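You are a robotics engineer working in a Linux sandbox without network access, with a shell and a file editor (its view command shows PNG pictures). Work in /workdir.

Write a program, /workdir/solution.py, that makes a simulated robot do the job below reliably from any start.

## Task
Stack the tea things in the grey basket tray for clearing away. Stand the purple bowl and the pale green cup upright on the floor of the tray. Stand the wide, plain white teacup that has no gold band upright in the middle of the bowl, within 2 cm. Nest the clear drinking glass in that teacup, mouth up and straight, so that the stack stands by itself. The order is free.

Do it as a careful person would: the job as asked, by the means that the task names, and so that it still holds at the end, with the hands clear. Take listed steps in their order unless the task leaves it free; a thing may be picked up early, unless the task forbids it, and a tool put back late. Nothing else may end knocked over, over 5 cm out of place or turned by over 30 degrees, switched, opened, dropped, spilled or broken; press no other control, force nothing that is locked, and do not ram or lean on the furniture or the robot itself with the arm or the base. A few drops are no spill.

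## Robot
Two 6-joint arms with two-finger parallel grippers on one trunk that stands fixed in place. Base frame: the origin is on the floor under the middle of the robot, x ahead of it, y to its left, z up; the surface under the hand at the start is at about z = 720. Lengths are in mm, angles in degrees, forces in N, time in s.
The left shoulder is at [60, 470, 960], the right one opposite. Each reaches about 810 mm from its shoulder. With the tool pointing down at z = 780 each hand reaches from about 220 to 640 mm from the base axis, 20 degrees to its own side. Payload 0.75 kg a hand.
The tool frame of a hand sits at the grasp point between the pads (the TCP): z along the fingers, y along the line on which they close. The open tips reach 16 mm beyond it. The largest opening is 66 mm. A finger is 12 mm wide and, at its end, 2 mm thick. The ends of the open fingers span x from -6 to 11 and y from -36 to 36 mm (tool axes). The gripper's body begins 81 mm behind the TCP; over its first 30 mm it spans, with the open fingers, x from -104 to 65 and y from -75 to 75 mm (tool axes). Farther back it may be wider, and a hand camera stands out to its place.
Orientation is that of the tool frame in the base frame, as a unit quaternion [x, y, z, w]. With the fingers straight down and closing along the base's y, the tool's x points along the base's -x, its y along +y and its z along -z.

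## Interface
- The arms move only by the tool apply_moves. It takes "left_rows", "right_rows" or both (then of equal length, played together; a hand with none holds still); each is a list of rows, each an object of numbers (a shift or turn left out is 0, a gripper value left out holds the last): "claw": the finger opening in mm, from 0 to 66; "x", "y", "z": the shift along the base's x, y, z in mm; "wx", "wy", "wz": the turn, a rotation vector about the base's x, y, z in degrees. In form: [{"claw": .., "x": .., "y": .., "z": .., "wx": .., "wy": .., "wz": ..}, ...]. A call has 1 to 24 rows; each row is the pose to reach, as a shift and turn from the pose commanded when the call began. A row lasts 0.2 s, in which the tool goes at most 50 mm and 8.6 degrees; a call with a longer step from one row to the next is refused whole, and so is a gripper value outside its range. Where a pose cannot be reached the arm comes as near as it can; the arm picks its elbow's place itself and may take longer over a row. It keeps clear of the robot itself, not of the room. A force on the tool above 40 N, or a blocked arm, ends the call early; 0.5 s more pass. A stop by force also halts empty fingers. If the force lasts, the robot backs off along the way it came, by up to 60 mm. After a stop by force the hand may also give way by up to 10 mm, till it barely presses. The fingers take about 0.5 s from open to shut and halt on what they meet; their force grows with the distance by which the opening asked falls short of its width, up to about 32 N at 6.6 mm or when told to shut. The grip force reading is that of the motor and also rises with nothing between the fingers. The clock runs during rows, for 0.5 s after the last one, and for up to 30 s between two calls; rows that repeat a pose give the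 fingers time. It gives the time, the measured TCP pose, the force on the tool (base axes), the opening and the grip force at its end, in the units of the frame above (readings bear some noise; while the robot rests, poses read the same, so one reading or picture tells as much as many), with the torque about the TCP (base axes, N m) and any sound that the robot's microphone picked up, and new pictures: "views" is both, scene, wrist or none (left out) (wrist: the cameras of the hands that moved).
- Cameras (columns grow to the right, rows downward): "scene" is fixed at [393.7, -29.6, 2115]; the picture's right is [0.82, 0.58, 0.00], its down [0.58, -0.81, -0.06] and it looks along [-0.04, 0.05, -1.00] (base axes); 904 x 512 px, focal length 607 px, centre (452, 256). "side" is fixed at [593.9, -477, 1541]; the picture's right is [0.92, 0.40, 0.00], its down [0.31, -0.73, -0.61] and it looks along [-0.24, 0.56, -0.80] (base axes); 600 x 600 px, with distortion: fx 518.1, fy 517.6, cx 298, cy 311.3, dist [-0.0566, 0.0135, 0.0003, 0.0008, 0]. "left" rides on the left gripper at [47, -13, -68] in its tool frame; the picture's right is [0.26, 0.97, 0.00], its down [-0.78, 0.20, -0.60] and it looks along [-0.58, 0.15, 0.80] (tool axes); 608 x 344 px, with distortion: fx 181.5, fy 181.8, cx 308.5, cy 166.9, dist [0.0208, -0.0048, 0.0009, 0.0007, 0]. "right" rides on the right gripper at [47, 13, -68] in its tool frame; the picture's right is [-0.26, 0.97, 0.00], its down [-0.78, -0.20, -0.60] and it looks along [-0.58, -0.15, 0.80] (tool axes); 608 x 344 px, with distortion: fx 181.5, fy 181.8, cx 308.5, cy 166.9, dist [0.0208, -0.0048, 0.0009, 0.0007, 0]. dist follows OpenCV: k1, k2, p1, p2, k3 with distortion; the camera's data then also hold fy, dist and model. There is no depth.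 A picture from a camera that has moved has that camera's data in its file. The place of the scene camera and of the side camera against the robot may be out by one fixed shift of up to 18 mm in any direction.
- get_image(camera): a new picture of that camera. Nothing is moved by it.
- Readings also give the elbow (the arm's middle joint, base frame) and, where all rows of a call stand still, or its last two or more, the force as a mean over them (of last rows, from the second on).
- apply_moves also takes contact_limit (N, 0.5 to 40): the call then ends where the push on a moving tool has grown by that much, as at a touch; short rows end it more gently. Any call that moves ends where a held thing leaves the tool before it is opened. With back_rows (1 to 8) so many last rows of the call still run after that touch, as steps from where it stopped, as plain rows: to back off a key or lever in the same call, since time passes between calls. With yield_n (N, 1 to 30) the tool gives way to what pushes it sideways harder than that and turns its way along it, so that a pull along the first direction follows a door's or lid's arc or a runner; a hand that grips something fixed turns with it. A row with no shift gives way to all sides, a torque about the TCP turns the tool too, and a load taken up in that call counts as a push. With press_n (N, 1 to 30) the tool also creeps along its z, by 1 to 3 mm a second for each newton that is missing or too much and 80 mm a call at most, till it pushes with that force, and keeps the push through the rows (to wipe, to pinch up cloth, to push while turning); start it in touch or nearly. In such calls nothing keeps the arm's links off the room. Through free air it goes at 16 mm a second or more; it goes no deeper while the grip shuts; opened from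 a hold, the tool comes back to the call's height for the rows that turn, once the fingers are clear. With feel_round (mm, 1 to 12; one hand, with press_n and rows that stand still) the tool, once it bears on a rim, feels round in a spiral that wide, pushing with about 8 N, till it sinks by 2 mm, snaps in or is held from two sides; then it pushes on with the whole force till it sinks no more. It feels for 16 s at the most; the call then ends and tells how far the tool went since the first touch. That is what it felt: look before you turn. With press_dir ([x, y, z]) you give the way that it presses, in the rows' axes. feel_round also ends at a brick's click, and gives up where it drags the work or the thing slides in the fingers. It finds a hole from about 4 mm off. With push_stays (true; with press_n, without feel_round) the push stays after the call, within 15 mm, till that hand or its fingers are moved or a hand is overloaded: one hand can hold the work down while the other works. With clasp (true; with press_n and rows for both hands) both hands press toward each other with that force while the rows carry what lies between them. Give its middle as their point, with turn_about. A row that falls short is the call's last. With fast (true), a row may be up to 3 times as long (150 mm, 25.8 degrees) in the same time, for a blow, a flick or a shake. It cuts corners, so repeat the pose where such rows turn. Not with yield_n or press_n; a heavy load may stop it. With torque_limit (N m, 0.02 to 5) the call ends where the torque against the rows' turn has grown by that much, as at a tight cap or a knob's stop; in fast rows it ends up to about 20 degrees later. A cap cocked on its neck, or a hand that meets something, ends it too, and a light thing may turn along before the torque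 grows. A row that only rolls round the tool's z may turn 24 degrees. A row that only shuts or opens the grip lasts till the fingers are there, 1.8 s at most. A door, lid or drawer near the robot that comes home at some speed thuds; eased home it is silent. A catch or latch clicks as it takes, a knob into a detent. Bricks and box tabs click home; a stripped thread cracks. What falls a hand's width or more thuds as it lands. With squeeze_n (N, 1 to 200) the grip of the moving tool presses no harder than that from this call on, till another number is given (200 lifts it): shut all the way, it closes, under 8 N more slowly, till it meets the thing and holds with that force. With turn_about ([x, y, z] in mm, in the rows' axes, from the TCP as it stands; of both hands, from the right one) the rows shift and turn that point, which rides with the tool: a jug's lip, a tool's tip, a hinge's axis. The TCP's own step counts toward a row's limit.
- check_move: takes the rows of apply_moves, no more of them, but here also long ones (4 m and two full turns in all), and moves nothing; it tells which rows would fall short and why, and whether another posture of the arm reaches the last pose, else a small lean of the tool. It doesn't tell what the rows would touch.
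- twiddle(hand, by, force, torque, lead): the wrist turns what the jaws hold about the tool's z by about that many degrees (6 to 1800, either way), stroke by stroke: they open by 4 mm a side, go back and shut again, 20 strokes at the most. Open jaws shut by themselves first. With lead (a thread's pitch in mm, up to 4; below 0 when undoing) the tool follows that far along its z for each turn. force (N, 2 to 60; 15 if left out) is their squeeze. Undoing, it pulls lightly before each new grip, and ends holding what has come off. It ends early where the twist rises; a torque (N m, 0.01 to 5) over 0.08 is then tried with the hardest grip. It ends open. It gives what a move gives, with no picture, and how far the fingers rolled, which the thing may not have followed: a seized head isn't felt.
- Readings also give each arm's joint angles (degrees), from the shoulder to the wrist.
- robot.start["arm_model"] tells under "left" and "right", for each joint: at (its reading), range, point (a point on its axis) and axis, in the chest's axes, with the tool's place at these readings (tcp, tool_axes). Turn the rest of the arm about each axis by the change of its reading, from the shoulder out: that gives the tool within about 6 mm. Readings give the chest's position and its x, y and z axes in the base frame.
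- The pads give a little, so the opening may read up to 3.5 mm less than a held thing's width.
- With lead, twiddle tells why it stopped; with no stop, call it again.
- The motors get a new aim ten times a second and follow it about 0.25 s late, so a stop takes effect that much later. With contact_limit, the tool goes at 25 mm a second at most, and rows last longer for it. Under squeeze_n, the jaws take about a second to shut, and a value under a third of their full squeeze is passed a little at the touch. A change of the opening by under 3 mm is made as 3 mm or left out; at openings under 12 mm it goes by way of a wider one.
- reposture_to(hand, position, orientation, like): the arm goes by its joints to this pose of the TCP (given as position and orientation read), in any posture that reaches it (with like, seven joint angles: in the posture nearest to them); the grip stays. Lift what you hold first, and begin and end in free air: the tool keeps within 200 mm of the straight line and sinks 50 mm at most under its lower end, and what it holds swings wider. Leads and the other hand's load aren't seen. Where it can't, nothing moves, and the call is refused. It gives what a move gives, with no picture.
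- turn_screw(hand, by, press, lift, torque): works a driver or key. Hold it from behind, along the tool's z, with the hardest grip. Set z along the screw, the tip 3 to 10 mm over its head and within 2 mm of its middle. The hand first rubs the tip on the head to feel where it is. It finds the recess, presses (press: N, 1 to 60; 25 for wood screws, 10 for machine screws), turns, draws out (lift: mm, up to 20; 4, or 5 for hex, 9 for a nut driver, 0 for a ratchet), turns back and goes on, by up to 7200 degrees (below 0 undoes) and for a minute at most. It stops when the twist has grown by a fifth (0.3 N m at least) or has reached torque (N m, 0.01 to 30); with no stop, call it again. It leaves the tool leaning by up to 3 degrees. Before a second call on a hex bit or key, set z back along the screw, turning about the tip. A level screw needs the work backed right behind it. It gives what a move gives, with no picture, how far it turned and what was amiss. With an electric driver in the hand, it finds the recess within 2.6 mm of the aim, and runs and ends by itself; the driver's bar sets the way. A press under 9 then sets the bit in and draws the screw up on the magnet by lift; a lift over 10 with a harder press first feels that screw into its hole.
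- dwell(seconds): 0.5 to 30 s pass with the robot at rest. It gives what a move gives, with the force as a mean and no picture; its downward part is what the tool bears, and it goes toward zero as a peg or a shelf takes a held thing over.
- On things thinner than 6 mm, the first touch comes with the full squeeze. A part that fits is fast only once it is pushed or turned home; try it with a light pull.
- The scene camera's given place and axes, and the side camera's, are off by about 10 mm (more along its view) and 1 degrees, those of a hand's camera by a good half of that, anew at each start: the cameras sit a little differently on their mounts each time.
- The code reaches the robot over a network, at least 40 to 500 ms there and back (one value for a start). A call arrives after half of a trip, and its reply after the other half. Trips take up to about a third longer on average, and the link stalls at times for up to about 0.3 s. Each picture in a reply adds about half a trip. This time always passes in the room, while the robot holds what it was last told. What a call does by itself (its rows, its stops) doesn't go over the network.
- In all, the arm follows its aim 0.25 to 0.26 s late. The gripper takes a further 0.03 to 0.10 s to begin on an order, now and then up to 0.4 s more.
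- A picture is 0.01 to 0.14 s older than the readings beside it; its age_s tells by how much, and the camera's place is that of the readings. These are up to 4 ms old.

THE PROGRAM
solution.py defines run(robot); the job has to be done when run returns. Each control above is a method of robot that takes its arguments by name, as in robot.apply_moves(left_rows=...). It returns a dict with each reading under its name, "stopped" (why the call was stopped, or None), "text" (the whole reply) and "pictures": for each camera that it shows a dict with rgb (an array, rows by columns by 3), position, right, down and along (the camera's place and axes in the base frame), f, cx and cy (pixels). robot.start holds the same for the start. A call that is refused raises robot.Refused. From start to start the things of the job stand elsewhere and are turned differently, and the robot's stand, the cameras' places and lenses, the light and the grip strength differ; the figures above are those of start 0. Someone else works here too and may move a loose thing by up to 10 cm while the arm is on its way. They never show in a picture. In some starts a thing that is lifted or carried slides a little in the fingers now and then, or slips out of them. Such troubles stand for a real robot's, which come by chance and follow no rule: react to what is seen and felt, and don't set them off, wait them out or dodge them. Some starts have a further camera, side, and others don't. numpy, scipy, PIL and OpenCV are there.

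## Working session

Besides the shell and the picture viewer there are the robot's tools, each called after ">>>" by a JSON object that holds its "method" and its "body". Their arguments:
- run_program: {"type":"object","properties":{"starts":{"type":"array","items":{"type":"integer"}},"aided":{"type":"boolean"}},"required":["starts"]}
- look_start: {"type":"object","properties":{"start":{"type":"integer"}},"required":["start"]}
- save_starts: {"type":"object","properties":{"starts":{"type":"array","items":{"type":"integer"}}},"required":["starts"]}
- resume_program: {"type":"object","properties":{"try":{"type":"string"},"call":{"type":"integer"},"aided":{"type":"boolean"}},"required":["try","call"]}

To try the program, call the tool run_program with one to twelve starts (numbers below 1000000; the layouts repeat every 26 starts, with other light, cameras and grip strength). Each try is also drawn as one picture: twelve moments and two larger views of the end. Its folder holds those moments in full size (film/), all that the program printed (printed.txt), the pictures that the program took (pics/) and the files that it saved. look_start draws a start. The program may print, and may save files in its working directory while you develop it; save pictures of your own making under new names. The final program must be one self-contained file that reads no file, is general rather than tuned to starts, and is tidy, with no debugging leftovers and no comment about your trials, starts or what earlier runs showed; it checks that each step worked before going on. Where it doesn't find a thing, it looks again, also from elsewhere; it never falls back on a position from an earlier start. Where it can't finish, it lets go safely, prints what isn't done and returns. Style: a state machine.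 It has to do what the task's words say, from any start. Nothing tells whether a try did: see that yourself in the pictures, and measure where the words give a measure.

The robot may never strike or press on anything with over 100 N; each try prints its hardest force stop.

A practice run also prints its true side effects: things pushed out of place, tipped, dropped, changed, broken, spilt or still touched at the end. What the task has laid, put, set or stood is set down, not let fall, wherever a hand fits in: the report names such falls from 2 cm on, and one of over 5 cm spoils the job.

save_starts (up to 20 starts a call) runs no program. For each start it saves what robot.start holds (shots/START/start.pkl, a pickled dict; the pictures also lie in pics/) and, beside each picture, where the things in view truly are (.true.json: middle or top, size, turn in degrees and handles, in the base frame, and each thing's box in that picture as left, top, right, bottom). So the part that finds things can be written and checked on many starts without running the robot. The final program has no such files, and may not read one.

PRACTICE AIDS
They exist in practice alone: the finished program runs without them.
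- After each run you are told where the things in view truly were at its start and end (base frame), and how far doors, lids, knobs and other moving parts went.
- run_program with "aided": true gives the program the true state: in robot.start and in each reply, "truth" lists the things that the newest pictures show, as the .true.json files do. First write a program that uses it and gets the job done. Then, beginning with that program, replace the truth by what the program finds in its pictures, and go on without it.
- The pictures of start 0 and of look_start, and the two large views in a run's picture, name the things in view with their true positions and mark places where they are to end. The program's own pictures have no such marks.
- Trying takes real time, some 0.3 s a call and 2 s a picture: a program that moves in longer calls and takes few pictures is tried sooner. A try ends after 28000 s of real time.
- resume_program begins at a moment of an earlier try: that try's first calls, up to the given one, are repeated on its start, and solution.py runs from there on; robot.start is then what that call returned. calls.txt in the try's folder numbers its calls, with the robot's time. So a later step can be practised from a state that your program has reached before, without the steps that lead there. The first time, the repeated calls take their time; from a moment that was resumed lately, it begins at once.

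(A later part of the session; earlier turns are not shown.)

>>> {"method": "run_program", "body": {"starts": [200,201,202,203,204,205,206,207,208,209,210,211]}}

```text
start 200: the program ran to its end; ended at 284 s after 156 calls; force stops 0; side effects: none; picture: runs/047_start200/film.png
truly, at the start (base frame, mm): purple plastic bowl middle [282.0, 353.0, 760.0], turned -127.0 degrees; grey basket tray top [403.0, -18.0, 723.0], turned -85.0 degrees; gold-banded cup middle [435.0, -254.0, 755.0], turned -90.0 degrees; teacup middle [520.0, 228.0, 751.0], turned -90.0 degrees; purple tub top [282.0, 353.0, 724.0], turned -127.0 degrees; drinking glass middle [320.0, -240.0, 774.0], turned -90.0 degrees; teacup top [520.0, 240.0, 727.0], turned -90.0 degrees; grey basket tray middle [403.0, -18.0, 754.0], turned -85.0 degrees; pink tea box lid middle [520.0, -405.0, 765.0], turned 25.0 degrees; paper napkin middle [627.0, 403.0, 725.0], its own corners [[582.0, 457.0, 724.0], [599.0, 340.0, 725.0], [672.0, 350.0, 725.0], [656.0, 467.0, 725.0]], 100% lying open; paper napkin middle [630.0, 407.0, 724.0], its own corners [[587.0, 461.0, 724.0], [599.0, 344.0, 724.0], [673.0, 352.0, 724.0], [661.0, 469.0, 724.0]], 100% lying open; paper napkin middle [636.0, 399.0, 724.0], its own corners [[600.0, 458.0, 724.0], [599.0, 340.0, 724.0], [673.0, 340.0, 724.0], [674.0, 458.0, 724.0]], 100% lying open; small paper scrap middle [654.0, -23.0, 721.0], its own corners [[649.0, -12.0, 721.0], [649.0, -34.0, 721.0], [659.0, -34.0, 721.0], [659.0, -12.0, 720.0]], 100% lying open
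truly, at the end (base frame, mm): purple plastic bowl middle [341.0, -5.0, 763.0], turned -81.0 degrees; grey basket tray top [403.0, -18.0, 723.0], turned -85.0 degrees; gold-banded cup middle [492.0, -65.0, 758.0], turned 34.0 degrees; teacup middle [343.0, -11.0, 758.0], turned -119.0 degrees; purple tub top [341.0, -5.0, 727.0], turned -81.0 degrees; drinking glass middle [349.0, 0.0, 793.0], turned -17.0 degrees; teacup top [349.0, 0.0, 734.0], turned -119.0 degrees; left zip lip middle [231.0, -595.0, 723.0], turned -86.0 degrees; pink tea box lid middle [520.0, -405.0, 765.0], turned 25.0 degrees; clear zip bag middle [298.0, -650.0, 727.0]; middle zip lip middle [235.0, -655.0, 723.0], turned -86.0 degrees; pink tea box middle [520.0, -405.0, 743.0], turned 25.0 degrees; pink sugar box lid middle [565.0, -500.0, 765.0], turned 28.0 degrees; bag clip catch middle [505.0, -572.0, 725.0], turned to -0.0 degrees (shut 0.0, open 35.0); bag clip arm middle [482.0, -614.0, 725.0], turned to 0.0 degrees (shut 0.0, open 70.0); right zip lip middle [239.0, -714.0, 723.0], turned -86.0 degrees
truly, parts that move: bag clip catch turns from 0 (shut) to 35 (open) degrees: -0 at the start, -0 to -0 on the way, -0 at the end; bag clip arm turns from 0 (shut) to 70 (open) degrees: 0 at the start, 0 to 0 on the way, 0 at the end

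start 201: the program ran to its end; ended at 334 s after 170 calls; force stops 0; side effects: none; picture: runs/047_start201/film.png
truly, at the start (base frame, mm): purple plastic bowl middle [302.0, 379.0, 760.0], turned 95.0 degrees; grey basket tray top [440.0, 0.0, 723.0], turned -90.0 degrees; gold-banded cup middle [435.0, -254.0, 755.0], turned -90.0 degrees; teacup middle [520.0, 228.0, 751.0], turned -90.0 degrees; purple tub top [302.0, 379.0, 724.0], turned 95.0 degrees; drinking glass middle [320.0, -240.0, 774.0], turned -90.0 degrees; teacup top [520.0, 240.0, 727.0], turned -90.0 degrees; grey basket tray middle [440.0, 0.0, 754.0], turned -90.0 degrees; small paper scrap middle [654.0, -23.0, 721.0], its own corners [[649.0, -12.0, 721.0], [649.0, -34.0, 721.0], [659.0, -34.0, 721.0], [659.0, -12.0, 720.0]], 100% lying open
truly, at the end (base frame, mm): purple plastic bowl middle [377.0, 0.0, 763.0], turned -85.0 degrees; grey basket tray top [440.0, 0.0, 723.0], turned -90.0 degrees; gold-banded cup middle [523.0, -59.0, 758.0], turned -2.0 degrees; teacup middle [376.0, -7.0, 758.0], turned -118.0 degrees; purple tub top [377.0, 0.0, 727.0], turned -85.0 degrees; drinking glass middle [381.0, 4.0, 793.0], turned 2.0 degrees; teacup top [382.0, 4.0, 734.0], turned -118.0 degrees; left zip lip middle [231.0, -595.0, 723.0], turned -86.0 degrees; clear zip bag middle [298.0, -650.0, 727.0]; pink tea box lid middle [520.0, -405.0, 765.0], turned 25.0 degrees; middle zip lip middle [235.0, -655.0, 723.0], turned -86.0 degrees; pink tea box middle [520.0, -405.0, 743.0], turned 25.0 degrees; pink sugar box lid middle [565.0, -500.0, 765.0], turned 28.0 degrees; right zip lip middle [239.0, -714.0, 723.0], turned -86.0 degrees; bag clip catch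 middle [505.0, -572.0, 725.0], turned to -0.0 degrees (shut 0.0, open 35.0); bag clip arm middle [482.0, -614.0, 725.0], turned to 0.0 degrees (shut 0.0, open 70.0)
truly, parts that move: bag clip catch turns from 0 (shut) to 35 (open) degrees: -0 at the start, -0 to -0 on the way, -0 at the end; bag clip arm turns from 0 (shut) to 70 (open) degrees: 0 at the start, 0 to 0 on the way, 0 at the end
approach: the pale green cup is not where it was

start 202: the program ran to its end; ended at 286 s after 155 calls; force stops 0; side effects: none; picture: runs/047_start202/film.png
truly, at the start (base frame, mm): purple plastic bowl middle [290.0, 263.0, 760.0], turned -8.0 degrees; grey basket tray top [440.0, 0.0, 723.0], turned -90.0 degrees; gold-banded cup middle [435.0, -254.0, 755.0], turned -90.0 degrees; teacup middle [520.0, 228.0, 751.0], turned -90.0 degrees; purple tub top [290.0, 263.0, 724.0], turned -8.0 degrees; drinking glass middle [320.0, -240.0, 774.0], turned -90.0 degrees; teacup top [520.0, 240.0, 727.0], turned -90.0 degrees; grey basket tray middle [440.0, 0.0, 754.0], turned -90.0 degrees; small paper scrap middle [654.0, -23.0, 721.0], its own corners [[649.0, -12.0, 721.0], [649.0, -34.0, 721.0], [659.0, -34.0, 721.0], [659.0, -12.0, 720.0]], 100% lying open; pink tea box lid middle [520.0, -405.0, 765.0], turned 25.0 degrees; pink tea box middle [520.0, -405.0, 743.0], turned 25.0 degrees
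truly, at the end (base frame, mm): purple plastic bowl middle [377.0, -7.0, 763.0], turned -130.0 degrees; grey basket tray top [440.0, 0.0, 723.0], turned -90.0 degrees; gold-banded cup middle [527.0, -65.0, 758.0], turned 2.0 degrees; teacup middle [379.0, -13.0, 758.0], turned -116.0 degrees; purple tub top [377.0, -7.0, 727.0], turned -130.0 degrees; drinking glass middle [384.0, -2.0, 793.0], turned 15.0 degrees; teacup top [384.0, -3.0, 734.0], turned -116.0 degrees; left zip lip middle [231.0, -595.0, 723.0], turned -86.0 degrees; clear zip bag middle [298.0, -650.0, 727.0]; middle zip lip middle [235.0, -655.0, 723.0], turned -86.0 degrees; pink tea box lid middle [520.0, -405.0, 765.0], turned 25.0 degrees; pink tea box middle [520.0, -405.0, 743.0], turned 25.0 degrees; pink sugar box lid middle [565.0, -500.0, 765.0], turned 28.0 degrees; right zip lip middle [239.0, -714.0, 723.0], turned -86.0 degrees; bag clip arm middle [482.0, -613.0, 725.0], turned to 0.0 degrees (shut 0.0, open 70.0); yellow bag clip middle [483.0, -619.0, 725.0], turned 62.0 degrees
truly, parts that move: bag clip catch turns from 0 (shut) to 35 (open) degrees: -0 at the start, -0 to -0 on the way, -0 at the end; bag clip arm turns from 0 (shut) to 70 (open) degrees: 0 at the start, 0 to 0 on the way, 0 at the end

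start 203: the program ran to its end; ended at 327 s after 166 calls; force stops 0; side effects: none; picture: runs/047_start203/film.png
truly, at the start (base frame, mm): purple plastic bowl middle [349.0, 276.0, 760.0], turned 6.0 degrees; grey basket tray top [440.0, 0.0, 723.0], turned -90.0 degrees; gold-banded cup middle [435.0, -254.0, 755.0], turned -90.0 degrees; teacup middle [520.0, 228.0, 751.0], turned -90.0 degrees; purple tub top [349.0, 276.0, 724.0], turned 6.0 degrees; drinking glass middle [320.0, -240.0, 774.0], turned -90.0 degrees; teacup top [520.0, 240.0, 727.0], turned -90.0 degrees; paper napkin middle [627.0, 403.0, 725.0], its own corners [[582.0, 457.0, 724.0], [599.0, 340.0, 725.0], [672.0, 350.0, 725.0], [656.0, 467.0, 725.0]], 100% lying open; paper napkin middle [630.0, 407.0, 724.0], its own corners [[587.0, 461.0, 724.0], [599.0, 344.0, 724.0], [673.0, 352.0, 724.0], [661.0, 469.0, 724.0]], 100% lying open; paper napkin middle [636.0, 399.0, 724.0], its own corners [[600.0, 458.0, 724.0], [599.0, 340.0, 724.0], [673.0, 340.0, 724.0], [674.0, 458.0, 724.0]], 100% lying open; grey basket tray middle [440.0, 0.0, 754.0], turned -90.0 degrees
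truly, at the end (base frame, mm): purple plastic bowl middle [375.0, 1.0, 763.0], turned -119.0 degrees; grey basket tray top [440.0, 0.0, 723.0], turned -90.0 degrees; gold-banded cup middle [521.0, -66.0, 758.0], turned -12.0 degrees; teacup middle [379.0, -9.0, 758.0], turned -116.0 degrees; purple tub top [375.0, 1.0, 727.0], turned -119.0 degrees; drinking glass middle [383.0, 2.0, 793.0], turned 17.0 degrees; teacup top [384.0, 2.0, 734.0], turned -116.0 degrees; left zip lip middle [231.0, -595.0, 723.0], turned -86.0 degrees; pink tea box lid middle [520.0, -405.0, 765.0], turned 25.0 degrees; clear zip bag middle [298.0, -650.0, 727.0]; middle zip lip middle [235.0, -655.0, 723.0], turned -86.0 degrees; pink tea box middle [520.0, -405.0, 743.0], turned 25.0 degrees; pink sugar box lid middle [565.0, -500.0, 765.0], turned 28.0 degrees; bag clip arm middle [482.0, -614.0, 725.0], turned to 0.0 degrees (shut 0.0, open 70.0); right zip lip middle [239.0, -714.0, 723.0], turned -86.0 degrees; yellow bag clip middle [483.0, -619.0, 725.0], turned 62.0 degrees
truly, parts that move: bag clip arm turns from 0 (shut) to 70 (open) degrees: 0 at the start, 0 to 0 on the way, 0 at the end; bag clip catch turns from 0 (shut) to 35 (open) degrees: -0 at the start, -0 to -0 on the way, -0 at the end
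approach: the pale green cup is not where it was

start 204: the program ran to its end; ended at 276 s after 153 calls; force stops 0; side effects: none; picture: runs/047_start204/film.png
truly, at the start (base frame, mm): purple plastic bowl middle [361.0, 234.0, 760.0], turned -96.0 degrees; grey basket tray top [449.0, -35.0, 723.0], turned 96.0 degrees; gold-banded cup middle [435.0, -254.0, 755.0], turned -90.0 degrees; teacup middle [520.0, 228.0, 751.0], turned -90.0 degrees; purple tub top [361.0, 234.0, 724.0], turned -96.0 degrees; drinking glass middle [320.0, -240.0, 774.0], turned -90.0 degrees; teacup top [520.0, 240.0, 727.0], turned -90.0 degrees; grey basket tray middle [449.0, -35.0, 754.0], turned 96.0 degrees
truly, at the end (base frame, mm): purple plastic bowl middle [381.0, -20.0, 763.0], turned -97.0 degrees; grey basket tray top [449.0, -35.0, 723.0], turned 96.0 degrees; gold-banded cup middle [521.0, -74.0, 758.0], turned 73.0 degrees; teacup middle [375.0, -29.0, 758.0], turned -132.0 degrees; purple tub top [381.0, -20.0, 727.0], turned -97.0 degrees; drinking glass middle [384.0, -20.0, 793.0], turned 29.0 degrees; teacup top [383.0, -20.0, 734.0], turned -132.0 degrees; left zip lip middle [231.0, -595.0, 723.0], turned -86.0 degrees; clear zip bag middle [298.0, -650.0, 727.0]; pink tea box lid middle [520.0, -405.0, 765.0], turned 25.0 degrees; middle zip lip middle [235.0, -655.0, 723.0], turned -86.0 degrees; pink tea box middle [520.0, -405.0, 743.0], turned 25.0 degrees; pink sugar box lid middle [565.0, -500.0, 765.0], turned 28.0 degrees; bag clip catch middle [505.0, -572.0, 725.0], turned to -0.0 degrees (shut 0.0, open 35.0); bag clip arm middle [482.0, -614.0, 725.0], turned to 0.0 degrees (shut 0.0, open 70.0); right zip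 lip middle [239.0, -714.0, 723.0], turned -86.0 degrees
truly, parts that move: bag clip catch turns from 0 (shut) to 35 (open) degrees: -0 at the start, -0 to -0 on the way, -0 at the end; bag clip arm turns from 0 (shut) to 70 (open) degrees: 0 at the start, 0 to 0 on the way, 0 at the end

start 205: the program ran to its end; ended at 343 s after 154 calls; force stops 0; side effects: none; picture: runs/047_start205/film.png
truly, at the start (base frame, mm): purple plastic bowl middle [324.0, 368.0, 760.0], turned -151.0 degrees; grey basket tray top [467.0, -37.0, 723.0], turned -91.0 degrees; gold-banded cup middle [435.0, -254.0, 755.0], turned -90.0 degrees; teacup middle [520.0, 228.0, 751.0], turned -90.0 degrees; purple tub top [324.0, 368.0, 724.0], turned -151.0 degrees; drinking glass middle [320.0, -240.0, 774.0], turned -90.0 degrees; teacup top [520.0, 240.0, 727.0], turned -90.0 degrees; grey basket tray middle [467.0, -37.0, 754.0], turned -91.0 degrees
truly, at the end (base frame, mm): purple plastic bowl middle [404.0, -16.0, 763.0], turned 61.0 degrees; grey basket tray top [467.0, -37.0, 723.0], turned -91.0 degrees; gold-banded cup middle [531.0, -84.0, 758.0], turned 68.0 degrees; teacup middle [403.0, -27.0, 758.0], turned -133.0 degrees; purple tub top [404.0, -16.0, 727.0], turned 61.0 degrees; drinking glass middle [412.0, -18.0, 793.0], turned 8.0 degrees; teacup top [411.0, -18.0, 734.0], turned -133.0 degrees; left zip lip middle [231.0, -595.0, 723.0], turned -86.0 degrees; pink tea box lid middle [520.0, -405.0, 765.0], turned 25.0 degrees; clear zip bag middle [298.0, -650.0, 727.0]; middle zip lip middle [235.0, -655.0, 723.0], turned -86.0 degrees; pink tea box middle [520.0, -405.0, 743.0], turned 25.0 degrees; pink sugar box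 lid middle [565.0, -500.0, 765.0], turned 28.0 degrees; bag clip catch middle [505.0, -572.0, 725.0], turned to -0.0 degrees (shut 0.0, open 35.0); right zip lip middle [239.0, -714.0, 723.0], turned -86.0 degrees; pink sugar box middle [565.0, -500.0, 743.0], turned 28.0 degrees
truly, parts that move: bag clip catch turns from 0 (shut) to 35 (open) degrees: -0 at the start, -0 to -0 on the way, -0 at the end; bag clip arm turns from 0 (shut) to 70 (open) degrees: 0 at the start, 0 to 0 on the way, 0 at the end

start 206: the program ran to its end; ended at 291 s after 155 calls; force stops 0; side effects: none; picture: runs/047_start206/film.png
truly, at the start (base frame, mm): purple plastic bowl middle [320.0, 282.0, 760.0], turned -33.0 degrees; grey basket tray top [440.0, -50.0, 723.0], turned -90.0 degrees; gold-banded cup middle [435.0, -304.0, 755.0], turned -90.0 degrees; teacup middle [520.0, 178.0, 751.0], turned -90.0 degrees; purple tub top [320.0, 282.0, 724.0], turned -33.0 degrees; drinking glass middle [320.0, -290.0, 774.0], turned -90.0 degrees; teacup top [520.0, 190.0, 727.0], turned -90.0 degrees; grey basket tray middle [440.0, -50.0, 754.0], turned -90.0 degrees; paper napkin middle [627.0, 353.0, 725.0], its own corners [[582.0, 407.0, 724.0], [599.0, 290.0, 725.0], [672.0, 300.0, 725.0], [656.0, 417.0, 725.0]], 100% lying open; paper napkin middle [630.0, 357.0, 724.0], its own corners [[587.0, 411.0, 724.0], [599.0, 294.0, 724.0], [673.0, 302.0, 724.0], [661.0, 419.0, 724.0]], 100% lying open; paper napkin middle [636.0, 349.0, 724.0], its own corners [[600.0, 408.0, 724.0], [599.0, 290.0, 724.0], [673.0, 290.0, 724.0], [673.0, 408.0, 724.0]], 100% lying open
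truly, at the end (base frame, mm): purple plastic bowl middle [377.0, -28.0, 763.0], turned -155.0 degrees; grey basket tray top [440.0, -50.0, 723.0], turned -90.0 degrees; gold-banded cup middle [518.0, -100.0, 758.0], turned 32.0 degrees; teacup middle [376.0, -38.0, 758.0], turned -130.0 degrees; purple tub top [377.0, -28.0, 727.0], turned -155.0 degrees; drinking glass middle [385.0, -28.0, 793.0], turned 31.0 degrees; teacup top [384.0, -29.0, 734.0], turned -130.0 degrees; pink tea box lid middle [520.0, -455.0, 765.0], turned 25.0 degrees; left zip lip middle [231.0, -645.0, 723.0], turned -86.0 degrees; pink tea box middle [520.0, -455.0, 743.0], turned 25.0 degrees; clear zip bag middle [298.0, -700.0, 727.0]; middle zip lip middle [235.0, -705.0, 723.0], turned -86.0 degrees; pink sugar box lid middle [565.0, -550.0, 765.0], turned 28.0 degrees; bag clip catch middle [505.0, -622.0, 725.0], turned to -0.0 degrees (shut 0.0, open 35.0); pink sugar box middle [565.0, -550.0, 743.0], turned 28.0 degrees; bag clip arm middle [482.0, -664.0, 725.0], turned to 0.0 degrees (shut 0.0, open 70.0)
truly, parts that move: bag clip catch turns from 0 (shut) to 35 (open) degrees: -0 at the start, -0 to -0 on the way, -0 at the end; bag clip arm turns from 0 (shut) to 70 (open) degrees: 0 at the start, 0 to 0 on the way, 0 at the end

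start 207: the program ran to its end; ended at 357 s after 169 calls; force stops 0; side effects: none; picture: runs/047_start207/film.png
truly, at the start (base frame, mm): purple plastic bowl middle [271.0, 349.0, 760.0], turned -125.0 degrees; grey basket tray top [455.0, 13.0, 723.0], turned -88.0 degrees; gold-banded cup middle [435.0, -254.0, 755.0], turned -90.0 degrees; teacup middle [520.0, 228.0, 751.0], turned -90.0 degrees; purple tub top [271.0, 349.0, 724.0], turned -125.0 degrees; drinking glass middle [320.0, -240.0, 774.0], turned -90.0 degrees; teacup top [520.0, 240.0, 727.0], turned -90.0 degrees; grey basket tray middle [455.0, 13.0, 754.0], turned -88.0 degrees; small paper scrap middle [654.0, -23.0, 721.0], its own corners [[649.0, -12.0, 721.0], [649.0, -34.0, 721.0], [659.0, -34.0, 721.0], [659.0, -12.0, 720.0]], 100% lying open
truly, at the end (base frame, mm): purple plastic bowl middle [391.0, -7.0, 763.0], turned 117.0 degrees; grey basket tray top [455.0, 13.0, 723.0], turned -88.0 degrees; gold-banded cup middle [542.0, -44.0, 758.0], turned 56.0 degrees; teacup middle [391.0, -17.0, 758.0], turned -117.0 degrees; purple tub top [391.0, -7.0, 727.0], turned 117.0 degrees; drinking glass middle [396.0, -6.0, 793.0], turned 3.0 degrees; teacup top [396.0, -6.0, 734.0], turned -117.0 degrees; left zip lip middle [231.0, -595.0, 723.0], turned -86.0 degrees; clear zip bag middle [298.0, -650.0, 727.0]; pink tea box lid middle [520.0, -405.0, 765.0], turned 25.0 degrees; middle zip lip middle [235.0, -655.0, 723.0], turned -86.0 degrees; pink tea box middle [520.0, -405.0, 743.0], turned 25.0 degrees; pink sugar box lid middle [565.0, -500.0, 765.0], turned 28.0 degrees; bag clip catch middle [505.0, -572.0, 725.0], turned to -0.0 degrees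 (shut 0.0, open 35.0); right zip lip middle [239.0, -714.0, 723.0], turned -86.0 degrees; bag clip arm middle [482.0, -613.0, 725.0], turned to 0.0 degrees (shut 0.0, open 70.0)
truly, parts that move: bag clip catch turns from 0 (shut) to 35 (open) degrees: -0 at the start, -0 to -0 on the way, -0 at the end; bag clip arm turns from 0 (shut) to 70 (open) degrees: 0 at the start, 0 to 0 on the way, 0 at the end
approach: the purple bowl is not where it was

start 208: the program ran to its end; ended at 339 s after 152 calls; force stops 0; side effects: none; picture: runs/047_start208/film.png
truly, at the start (base frame, mm): purple plastic bowl middle [323.0, 320.0, 760.0], turned -24.0 degrees; grey basket tray top [441.0, -38.0, 723.0], turned -91.0 degrees; gold-banded cup middle [435.0, -304.0, 755.0], turned -90.0 degrees; teacup middle [520.0, 178.0, 751.0], turned -90.0 degrees; purple tub top [323.0, 320.0, 724.0], turned -24.0 degrees; drinking glass middle [320.0, -290.0, 774.0], turned -90.0 degrees; teacup top [520.0, 190.0, 727.0], turned -90.0 degrees; grey basket tray middle [441.0, -38.0, 754.0], turned -91.0 degrees; paper napkin middle [627.0, 354.0, 725.0], its own corners [[582.0, 407.0, 724.0], [599.0, 290.0, 725.0], [672.0, 300.0, 725.0], [656.0, 417.0, 725.0]], 100% lying open; paper napkin middle [630.0, 357.0, 724.0], its own corners [[587.0, 412.0, 724.0], [599.0, 294.0, 724.0], [673.0, 302.0, 724.0], [660.0, 419.0, 724.0]], 100% lying open; paper napkin middle [636.0, 349.0, 724.0], its own corners [[599.0, 408.0, 724.0], [599.0, 290.0, 724.0], [673.0, 290.0, 724.0], [673.0, 408.0, 724.0]], 100% lying open
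truly, at the end (base frame, mm): purple plastic bowl middle [382.0, -13.0, 763.0], turned -100.0 degrees; grey basket tray top [441.0, -38.0, 723.0], turned -91.0 degrees; gold-banded cup middle [517.0, -93.0, 758.0], turned 18.0 degrees; teacup middle [381.0, -24.0, 758.0], turned -117.0 degrees; purple tub top [382.0, -13.0, 727.0], turned -100.0 degrees; drinking glass middle [386.0, -12.0, 793.0], turned 45.0 degrees; teacup top [387.0, -14.0, 734.0], turned -117.0 degrees; pink tea box lid middle [520.0, -455.0, 765.0], turned 25.0 degrees; left zip lip middle [231.0, -645.0, 723.0], turned -86.0 degrees; pink tea box middle [520.0, -455.0, 743.0], turned 25.0 degrees; clear zip bag middle [298.0, -700.0, 727.0]; middle zip lip middle [235.0, -705.0, 723.0], turned -86.0 degrees; pink sugar box lid middle [565.0, -550.0, 765.0], turned 28.0 degrees; pink sugar box middle [565.0, -550.0, 743.0], turned 28.0 degrees; bag clip arm middle [482.0, -663.0, 725.0], turned to 0.0 degrees (shut 0.0, open 70.0); yellow bag clip middle [483.0, -669.0, 725.0], turned 62.0 degrees
truly, parts that move: bag clip arm turns from 0 (shut) to 70 (open) degrees: 0 at the start, 0 to 0 on the way, 0 at the end; bag clip catch turns from 0 (shut) to 35 (open) degrees: -0 at the start, -0 to -0 on the way, -0 at the end

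start 209: the program ran to its end; ended at 382 s after 171 calls; force stops 0; side effects: none; picture: runs/047_start209/film.png
truly, at the start (base frame, mm): purple plastic bowl middle [329.0, 299.0, 760.0], turned 62.0 degrees; grey basket tray top [440.0, 0.0, 723.0], turned -90.0 degrees; gold-banded cup middle [435.0, -254.0, 755.0], turned -90.0 degrees; teacup middle [520.0, 228.0, 751.0], turned -90.0 degrees; purple tub top [329.0, 299.0, 724.0], turned 62.0 degrees; drinking glass middle [320.0, -240.0, 774.0], turned -90.0 degrees; teacup top [520.0, 240.0, 727.0], turned -90.0 degrees; grey basket tray middle [440.0, 0.0, 754.0], turned -90.0 degrees; paper napkin middle [627.0, 404.0, 725.0], its own corners [[582.0, 457.0, 724.0], [599.0, 340.0, 725.0], [672.0, 350.0, 725.0], [656.0, 467.0, 725.0]], 100% lying open; paper napkin middle [630.0, 407.0, 724.0], its own corners [[587.0, 462.0, 724.0], [599.0, 344.0, 724.0], [673.0, 352.0, 724.0], [660.0, 469.0, 724.0]], 100% lying open; paper napkin middle [636.0, 399.0, 724.0], its own corners [[599.0, 458.0, 724.0], [599.0, 340.0, 724.0], [673.0, 340.0, 724.0], [673.0, 458.0, 724.0]], 100% lying open; small paper scrap middle [654.0, -23.0, 721.0], its own corners [[649.0, -12.0, 721.0], [649.0, -34.0, 721.0], [659.0, -34.0, 721.0], [659.0, -12.0, 720.0]], 100% lying open
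truly, at the end (base frame, mm): purple plastic bowl middle [377.0, -3.0, 763.0], turned -133.0 degrees; grey basket tray top [440.0, 0.0, 723.0], turned -90.0 degrees; gold-banded cup middle [527.0, -56.0, 758.0], turned 40.0 degrees; teacup middle [377.0, -11.0, 758.0], turned -118.0 degrees; purple tub top [377.0, -3.0, 727.0], turned -133.0 degrees; drinking glass middle [383.0, -1.0, 793.0], turned 15.0 degrees; teacup top [383.0, 0.0, 734.0], turned -118.0 degrees; left zip lip middle [231.0, -595.0, 723.0], turned -86.0 degrees; pink tea box lid middle [520.0, -405.0, 765.0], turned 25.0 degrees; clear zip bag middle [298.0, -650.0, 727.0]; middle zip lip middle [235.0, -655.0, 723.0], turned -86.0 degrees; pink tea box middle [520.0, -405.0, 743.0], turned 25.0 degrees; pink sugar box lid middle [565.0, -500.0, 765.0], turned 28.0 degrees; bag clip catch middle [505.0, -572.0, 725.0], turned to -0.0 degrees (shut 0.0, open 35.0); bag clip arm middle [482.0, -613.0, 725.0], turned to 0.0 degrees (shut 0.0, open 70.0); right zip lip middle [239.0, -714.0, 723.0], turned -86.0 degrees
truly, parts that move: bag clip catch turns from 0 (shut) to 35 (open) degrees: -0 at the start, -0 to -0 on the way, -0 at the end; bag clip arm turns from 0 (shut) to 70 (open) degrees: 0 at the start, 0 to 0 on the way, 0 at the end
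approach: the purple bowl is not where it was

start 210: the program ran to its end; ended at 288 s after 155 calls; force stops 0; side effects: none; picture: runs/047_start210/film.png
truly, at the start (base frame, mm): purple plastic bowl middle [325.0, 306.0, 760.0], turned -28.0 degrees; grey basket tray top [440.0, 0.0, 723.0], turned -90.0 degrees; gold-banded cup middle [435.0, -254.0, 755.0], turned -90.0 degrees; teacup middle [520.0, 228.0, 751.0], turned -90.0 degrees; purple tub top [325.0, 306.0, 724.0], turned -28.0 degrees; drinking glass middle [320.0, -240.0, 774.0], turned -90.0 degrees; teacup top [520.0, 240.0, 727.0], turned -90.0 degrees; grey basket tray middle [440.0, 0.0, 754.0], turned -90.0 degrees; pink tea box lid middle [520.0, -405.0, 765.0], turned 25.0 degrees; small paper scrap middle [654.0, -23.0, 721.0], its own corners [[649.0, -12.0, 721.0], [649.0, -34.0, 721.0], [659.0, -34.0, 721.0], [659.0, -12.0, 720.0]], 100% lying open; pink tea box middle [520.0, -405.0, 743.0], turned 25.0 degrees
truly, at the end (base frame, mm): purple plastic bowl middle [374.0, 0.0, 763.0], turned -162.0 degrees; grey basket tray top [440.0, 0.0, 723.0], turned -90.0 degrees; gold-banded cup middle [523.0, -48.0, 758.0], turned 40.0 degrees; teacup middle [378.0, -8.0, 758.0], turned -117.0 degrees; purple tub top [374.0, 0.0, 727.0], turned -162.0 degrees; drinking glass middle [384.0, 3.0, 793.0], turned 13.0 degrees; teacup top [383.0, 3.0, 734.0], turned -117.0 degrees; left zip lip middle [231.0, -595.0, 723.0], turned -86.0 degrees; pink tea box lid middle [520.0, -405.0, 765.0], turned 25.0 degrees; clear zip bag middle [298.0, -650.0, 727.0]; middle zip lip middle [235.0, -655.0, 723.0], turned -86.0 degrees; pink tea box middle [520.0,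 -405.0, 743.0], turned 25.0 degrees; pink sugar box lid middle [565.0, -500.0, 765.0], turned 28.0 degrees; bag clip catch middle [505.0, -572.0, 725.0], turned to -0.0 degrees (shut 0.0, open 35.0); bag clip arm middle [482.0, -614.0, 725.0], turned to 0.0 degrees (shut 0.0, open 70.0); right zip lip middle [239.0, -714.0, 723.0], turned -86.0 degrees
truly, parts that move: bag clip catch turns from 0 (shut) to 35 (open) degrees: -0 at the start, -0 to -0 on the way, -0 at the end; bag clip arm turns from 0 (shut) to 70 (open) degrees: 0 at the start, 0 to 0 on the way, 0 at the end

start 211: the program ran to its end; ended at 305 s after 169 calls; force stops 0; side effects: none; picture: runs/047_start211/film.png
truly, at the start (base frame, mm): purple plastic bowl middle [340.0, 277.0, 760.0], turned -121.0 degrees; grey basket tray top [376.0, -15.0, 723.0], turned -94.0 degrees; gold-banded cup middle [435.0, -254.0, 755.0], turned -90.0 degrees; teacup middle [520.0, 228.0, 751.0], turned -90.0 degrees; purple tub top [340.0, 277.0, 724.0], turned -121.0 degrees; drinking glass middle [320.0, -240.0, 774.0], turned -90.0 degrees; teacup top [520.0, 240.0, 727.0], turned -90.0 degrees; grey basket tray middle [376.0, -15.0, 754.0], turned -94.0 degrees; paper napkin middle [627.0, 403.0, 725.0], its own corners [[582.0, 457.0, 724.0], [599.0, 340.0, 725.0], [672.0, 350.0, 725.0], [656.0, 467.0, 725.0]], 100% lying open; small paper scrap middle [654.0, -23.0, 721.0], its own corners [[649.0, -12.0, 721.0], [649.0, -34.0, 721.0], [659.0, -34.0, 721.0], [659.0, -12.0, 720.0]], 100% lying open; paper napkin middle [630.0, 407.0, 724.0], its own corners [[587.0, 461.0, 724.0], [599.0, 344.0, 724.0], [673.0, 352.0, 724.0], [661.0, 469.0, 724.0]], 100% lying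 open; paper napkin middle [636.0, 399.0, 724.0], its own corners [[600.0, 458.0, 724.0], [599.0, 340.0, 724.0], [673.0, 340.0, 724.0], [674.0, 458.0, 724.0]], 100% lying open
truly, at the end (base frame, mm): purple plastic bowl middle [318.0, -4.0, 763.0], turned -121.0 degrees; grey basket tray top [376.0, -15.0, 723.0], turned -94.0 degrees; gold-banded cup middle [461.0, -71.0, 758.0], turned 45.0 degrees; teacup middle [317.0, -13.0, 758.0], turned -120.0 degrees; purple tub top [318.0, -4.0, 727.0], turned -121.0 degrees; drinking glass middle [323.0, -2.0, 793.0], turned -46.0 degrees; teacup top [323.0, -3.0, 734.0], turned -120.0 degrees; left zip lip middle [231.0, -595.0, 723.0], turned -86.0 degrees; clear zip bag middle [298.0, -650.0, 727.0]; pink tea box lid middle [520.0, -405.0, 765.0], turned 25.0 degrees; middle zip lip middle [235.0, -655.0, 723.0], turned -86.0 degrees; pink tea box middle [520.0, -405.0, 743.0], turned 25.0 degrees; pink sugar box lid middle [565.0, -500.0, 765.0], turned 28.0 degrees; right zip lip middle [239.0, -714.0, 723.0], turned -86.0 degrees; bag clip catch middle [505.0, -572.0, 725.0], turned to -0.0 degrees (shut 0.0, open 35.0); bag clip arm middle [482.0, -614.0, 725.0], turned to 0.0 degrees (shut 0.0, open 70.0)
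truly, parts that move: bag clip catch turns from 0 (shut) to 35 (open) degrees: -0 at the start, -0 to -0 on the way, -0 at the end; bag clip arm turns from 0 (shut) to 70 (open) degrees: 0 at the start, 0 to 0 on the way, 0 at the end
approach: the pale green cup is not where it was
```

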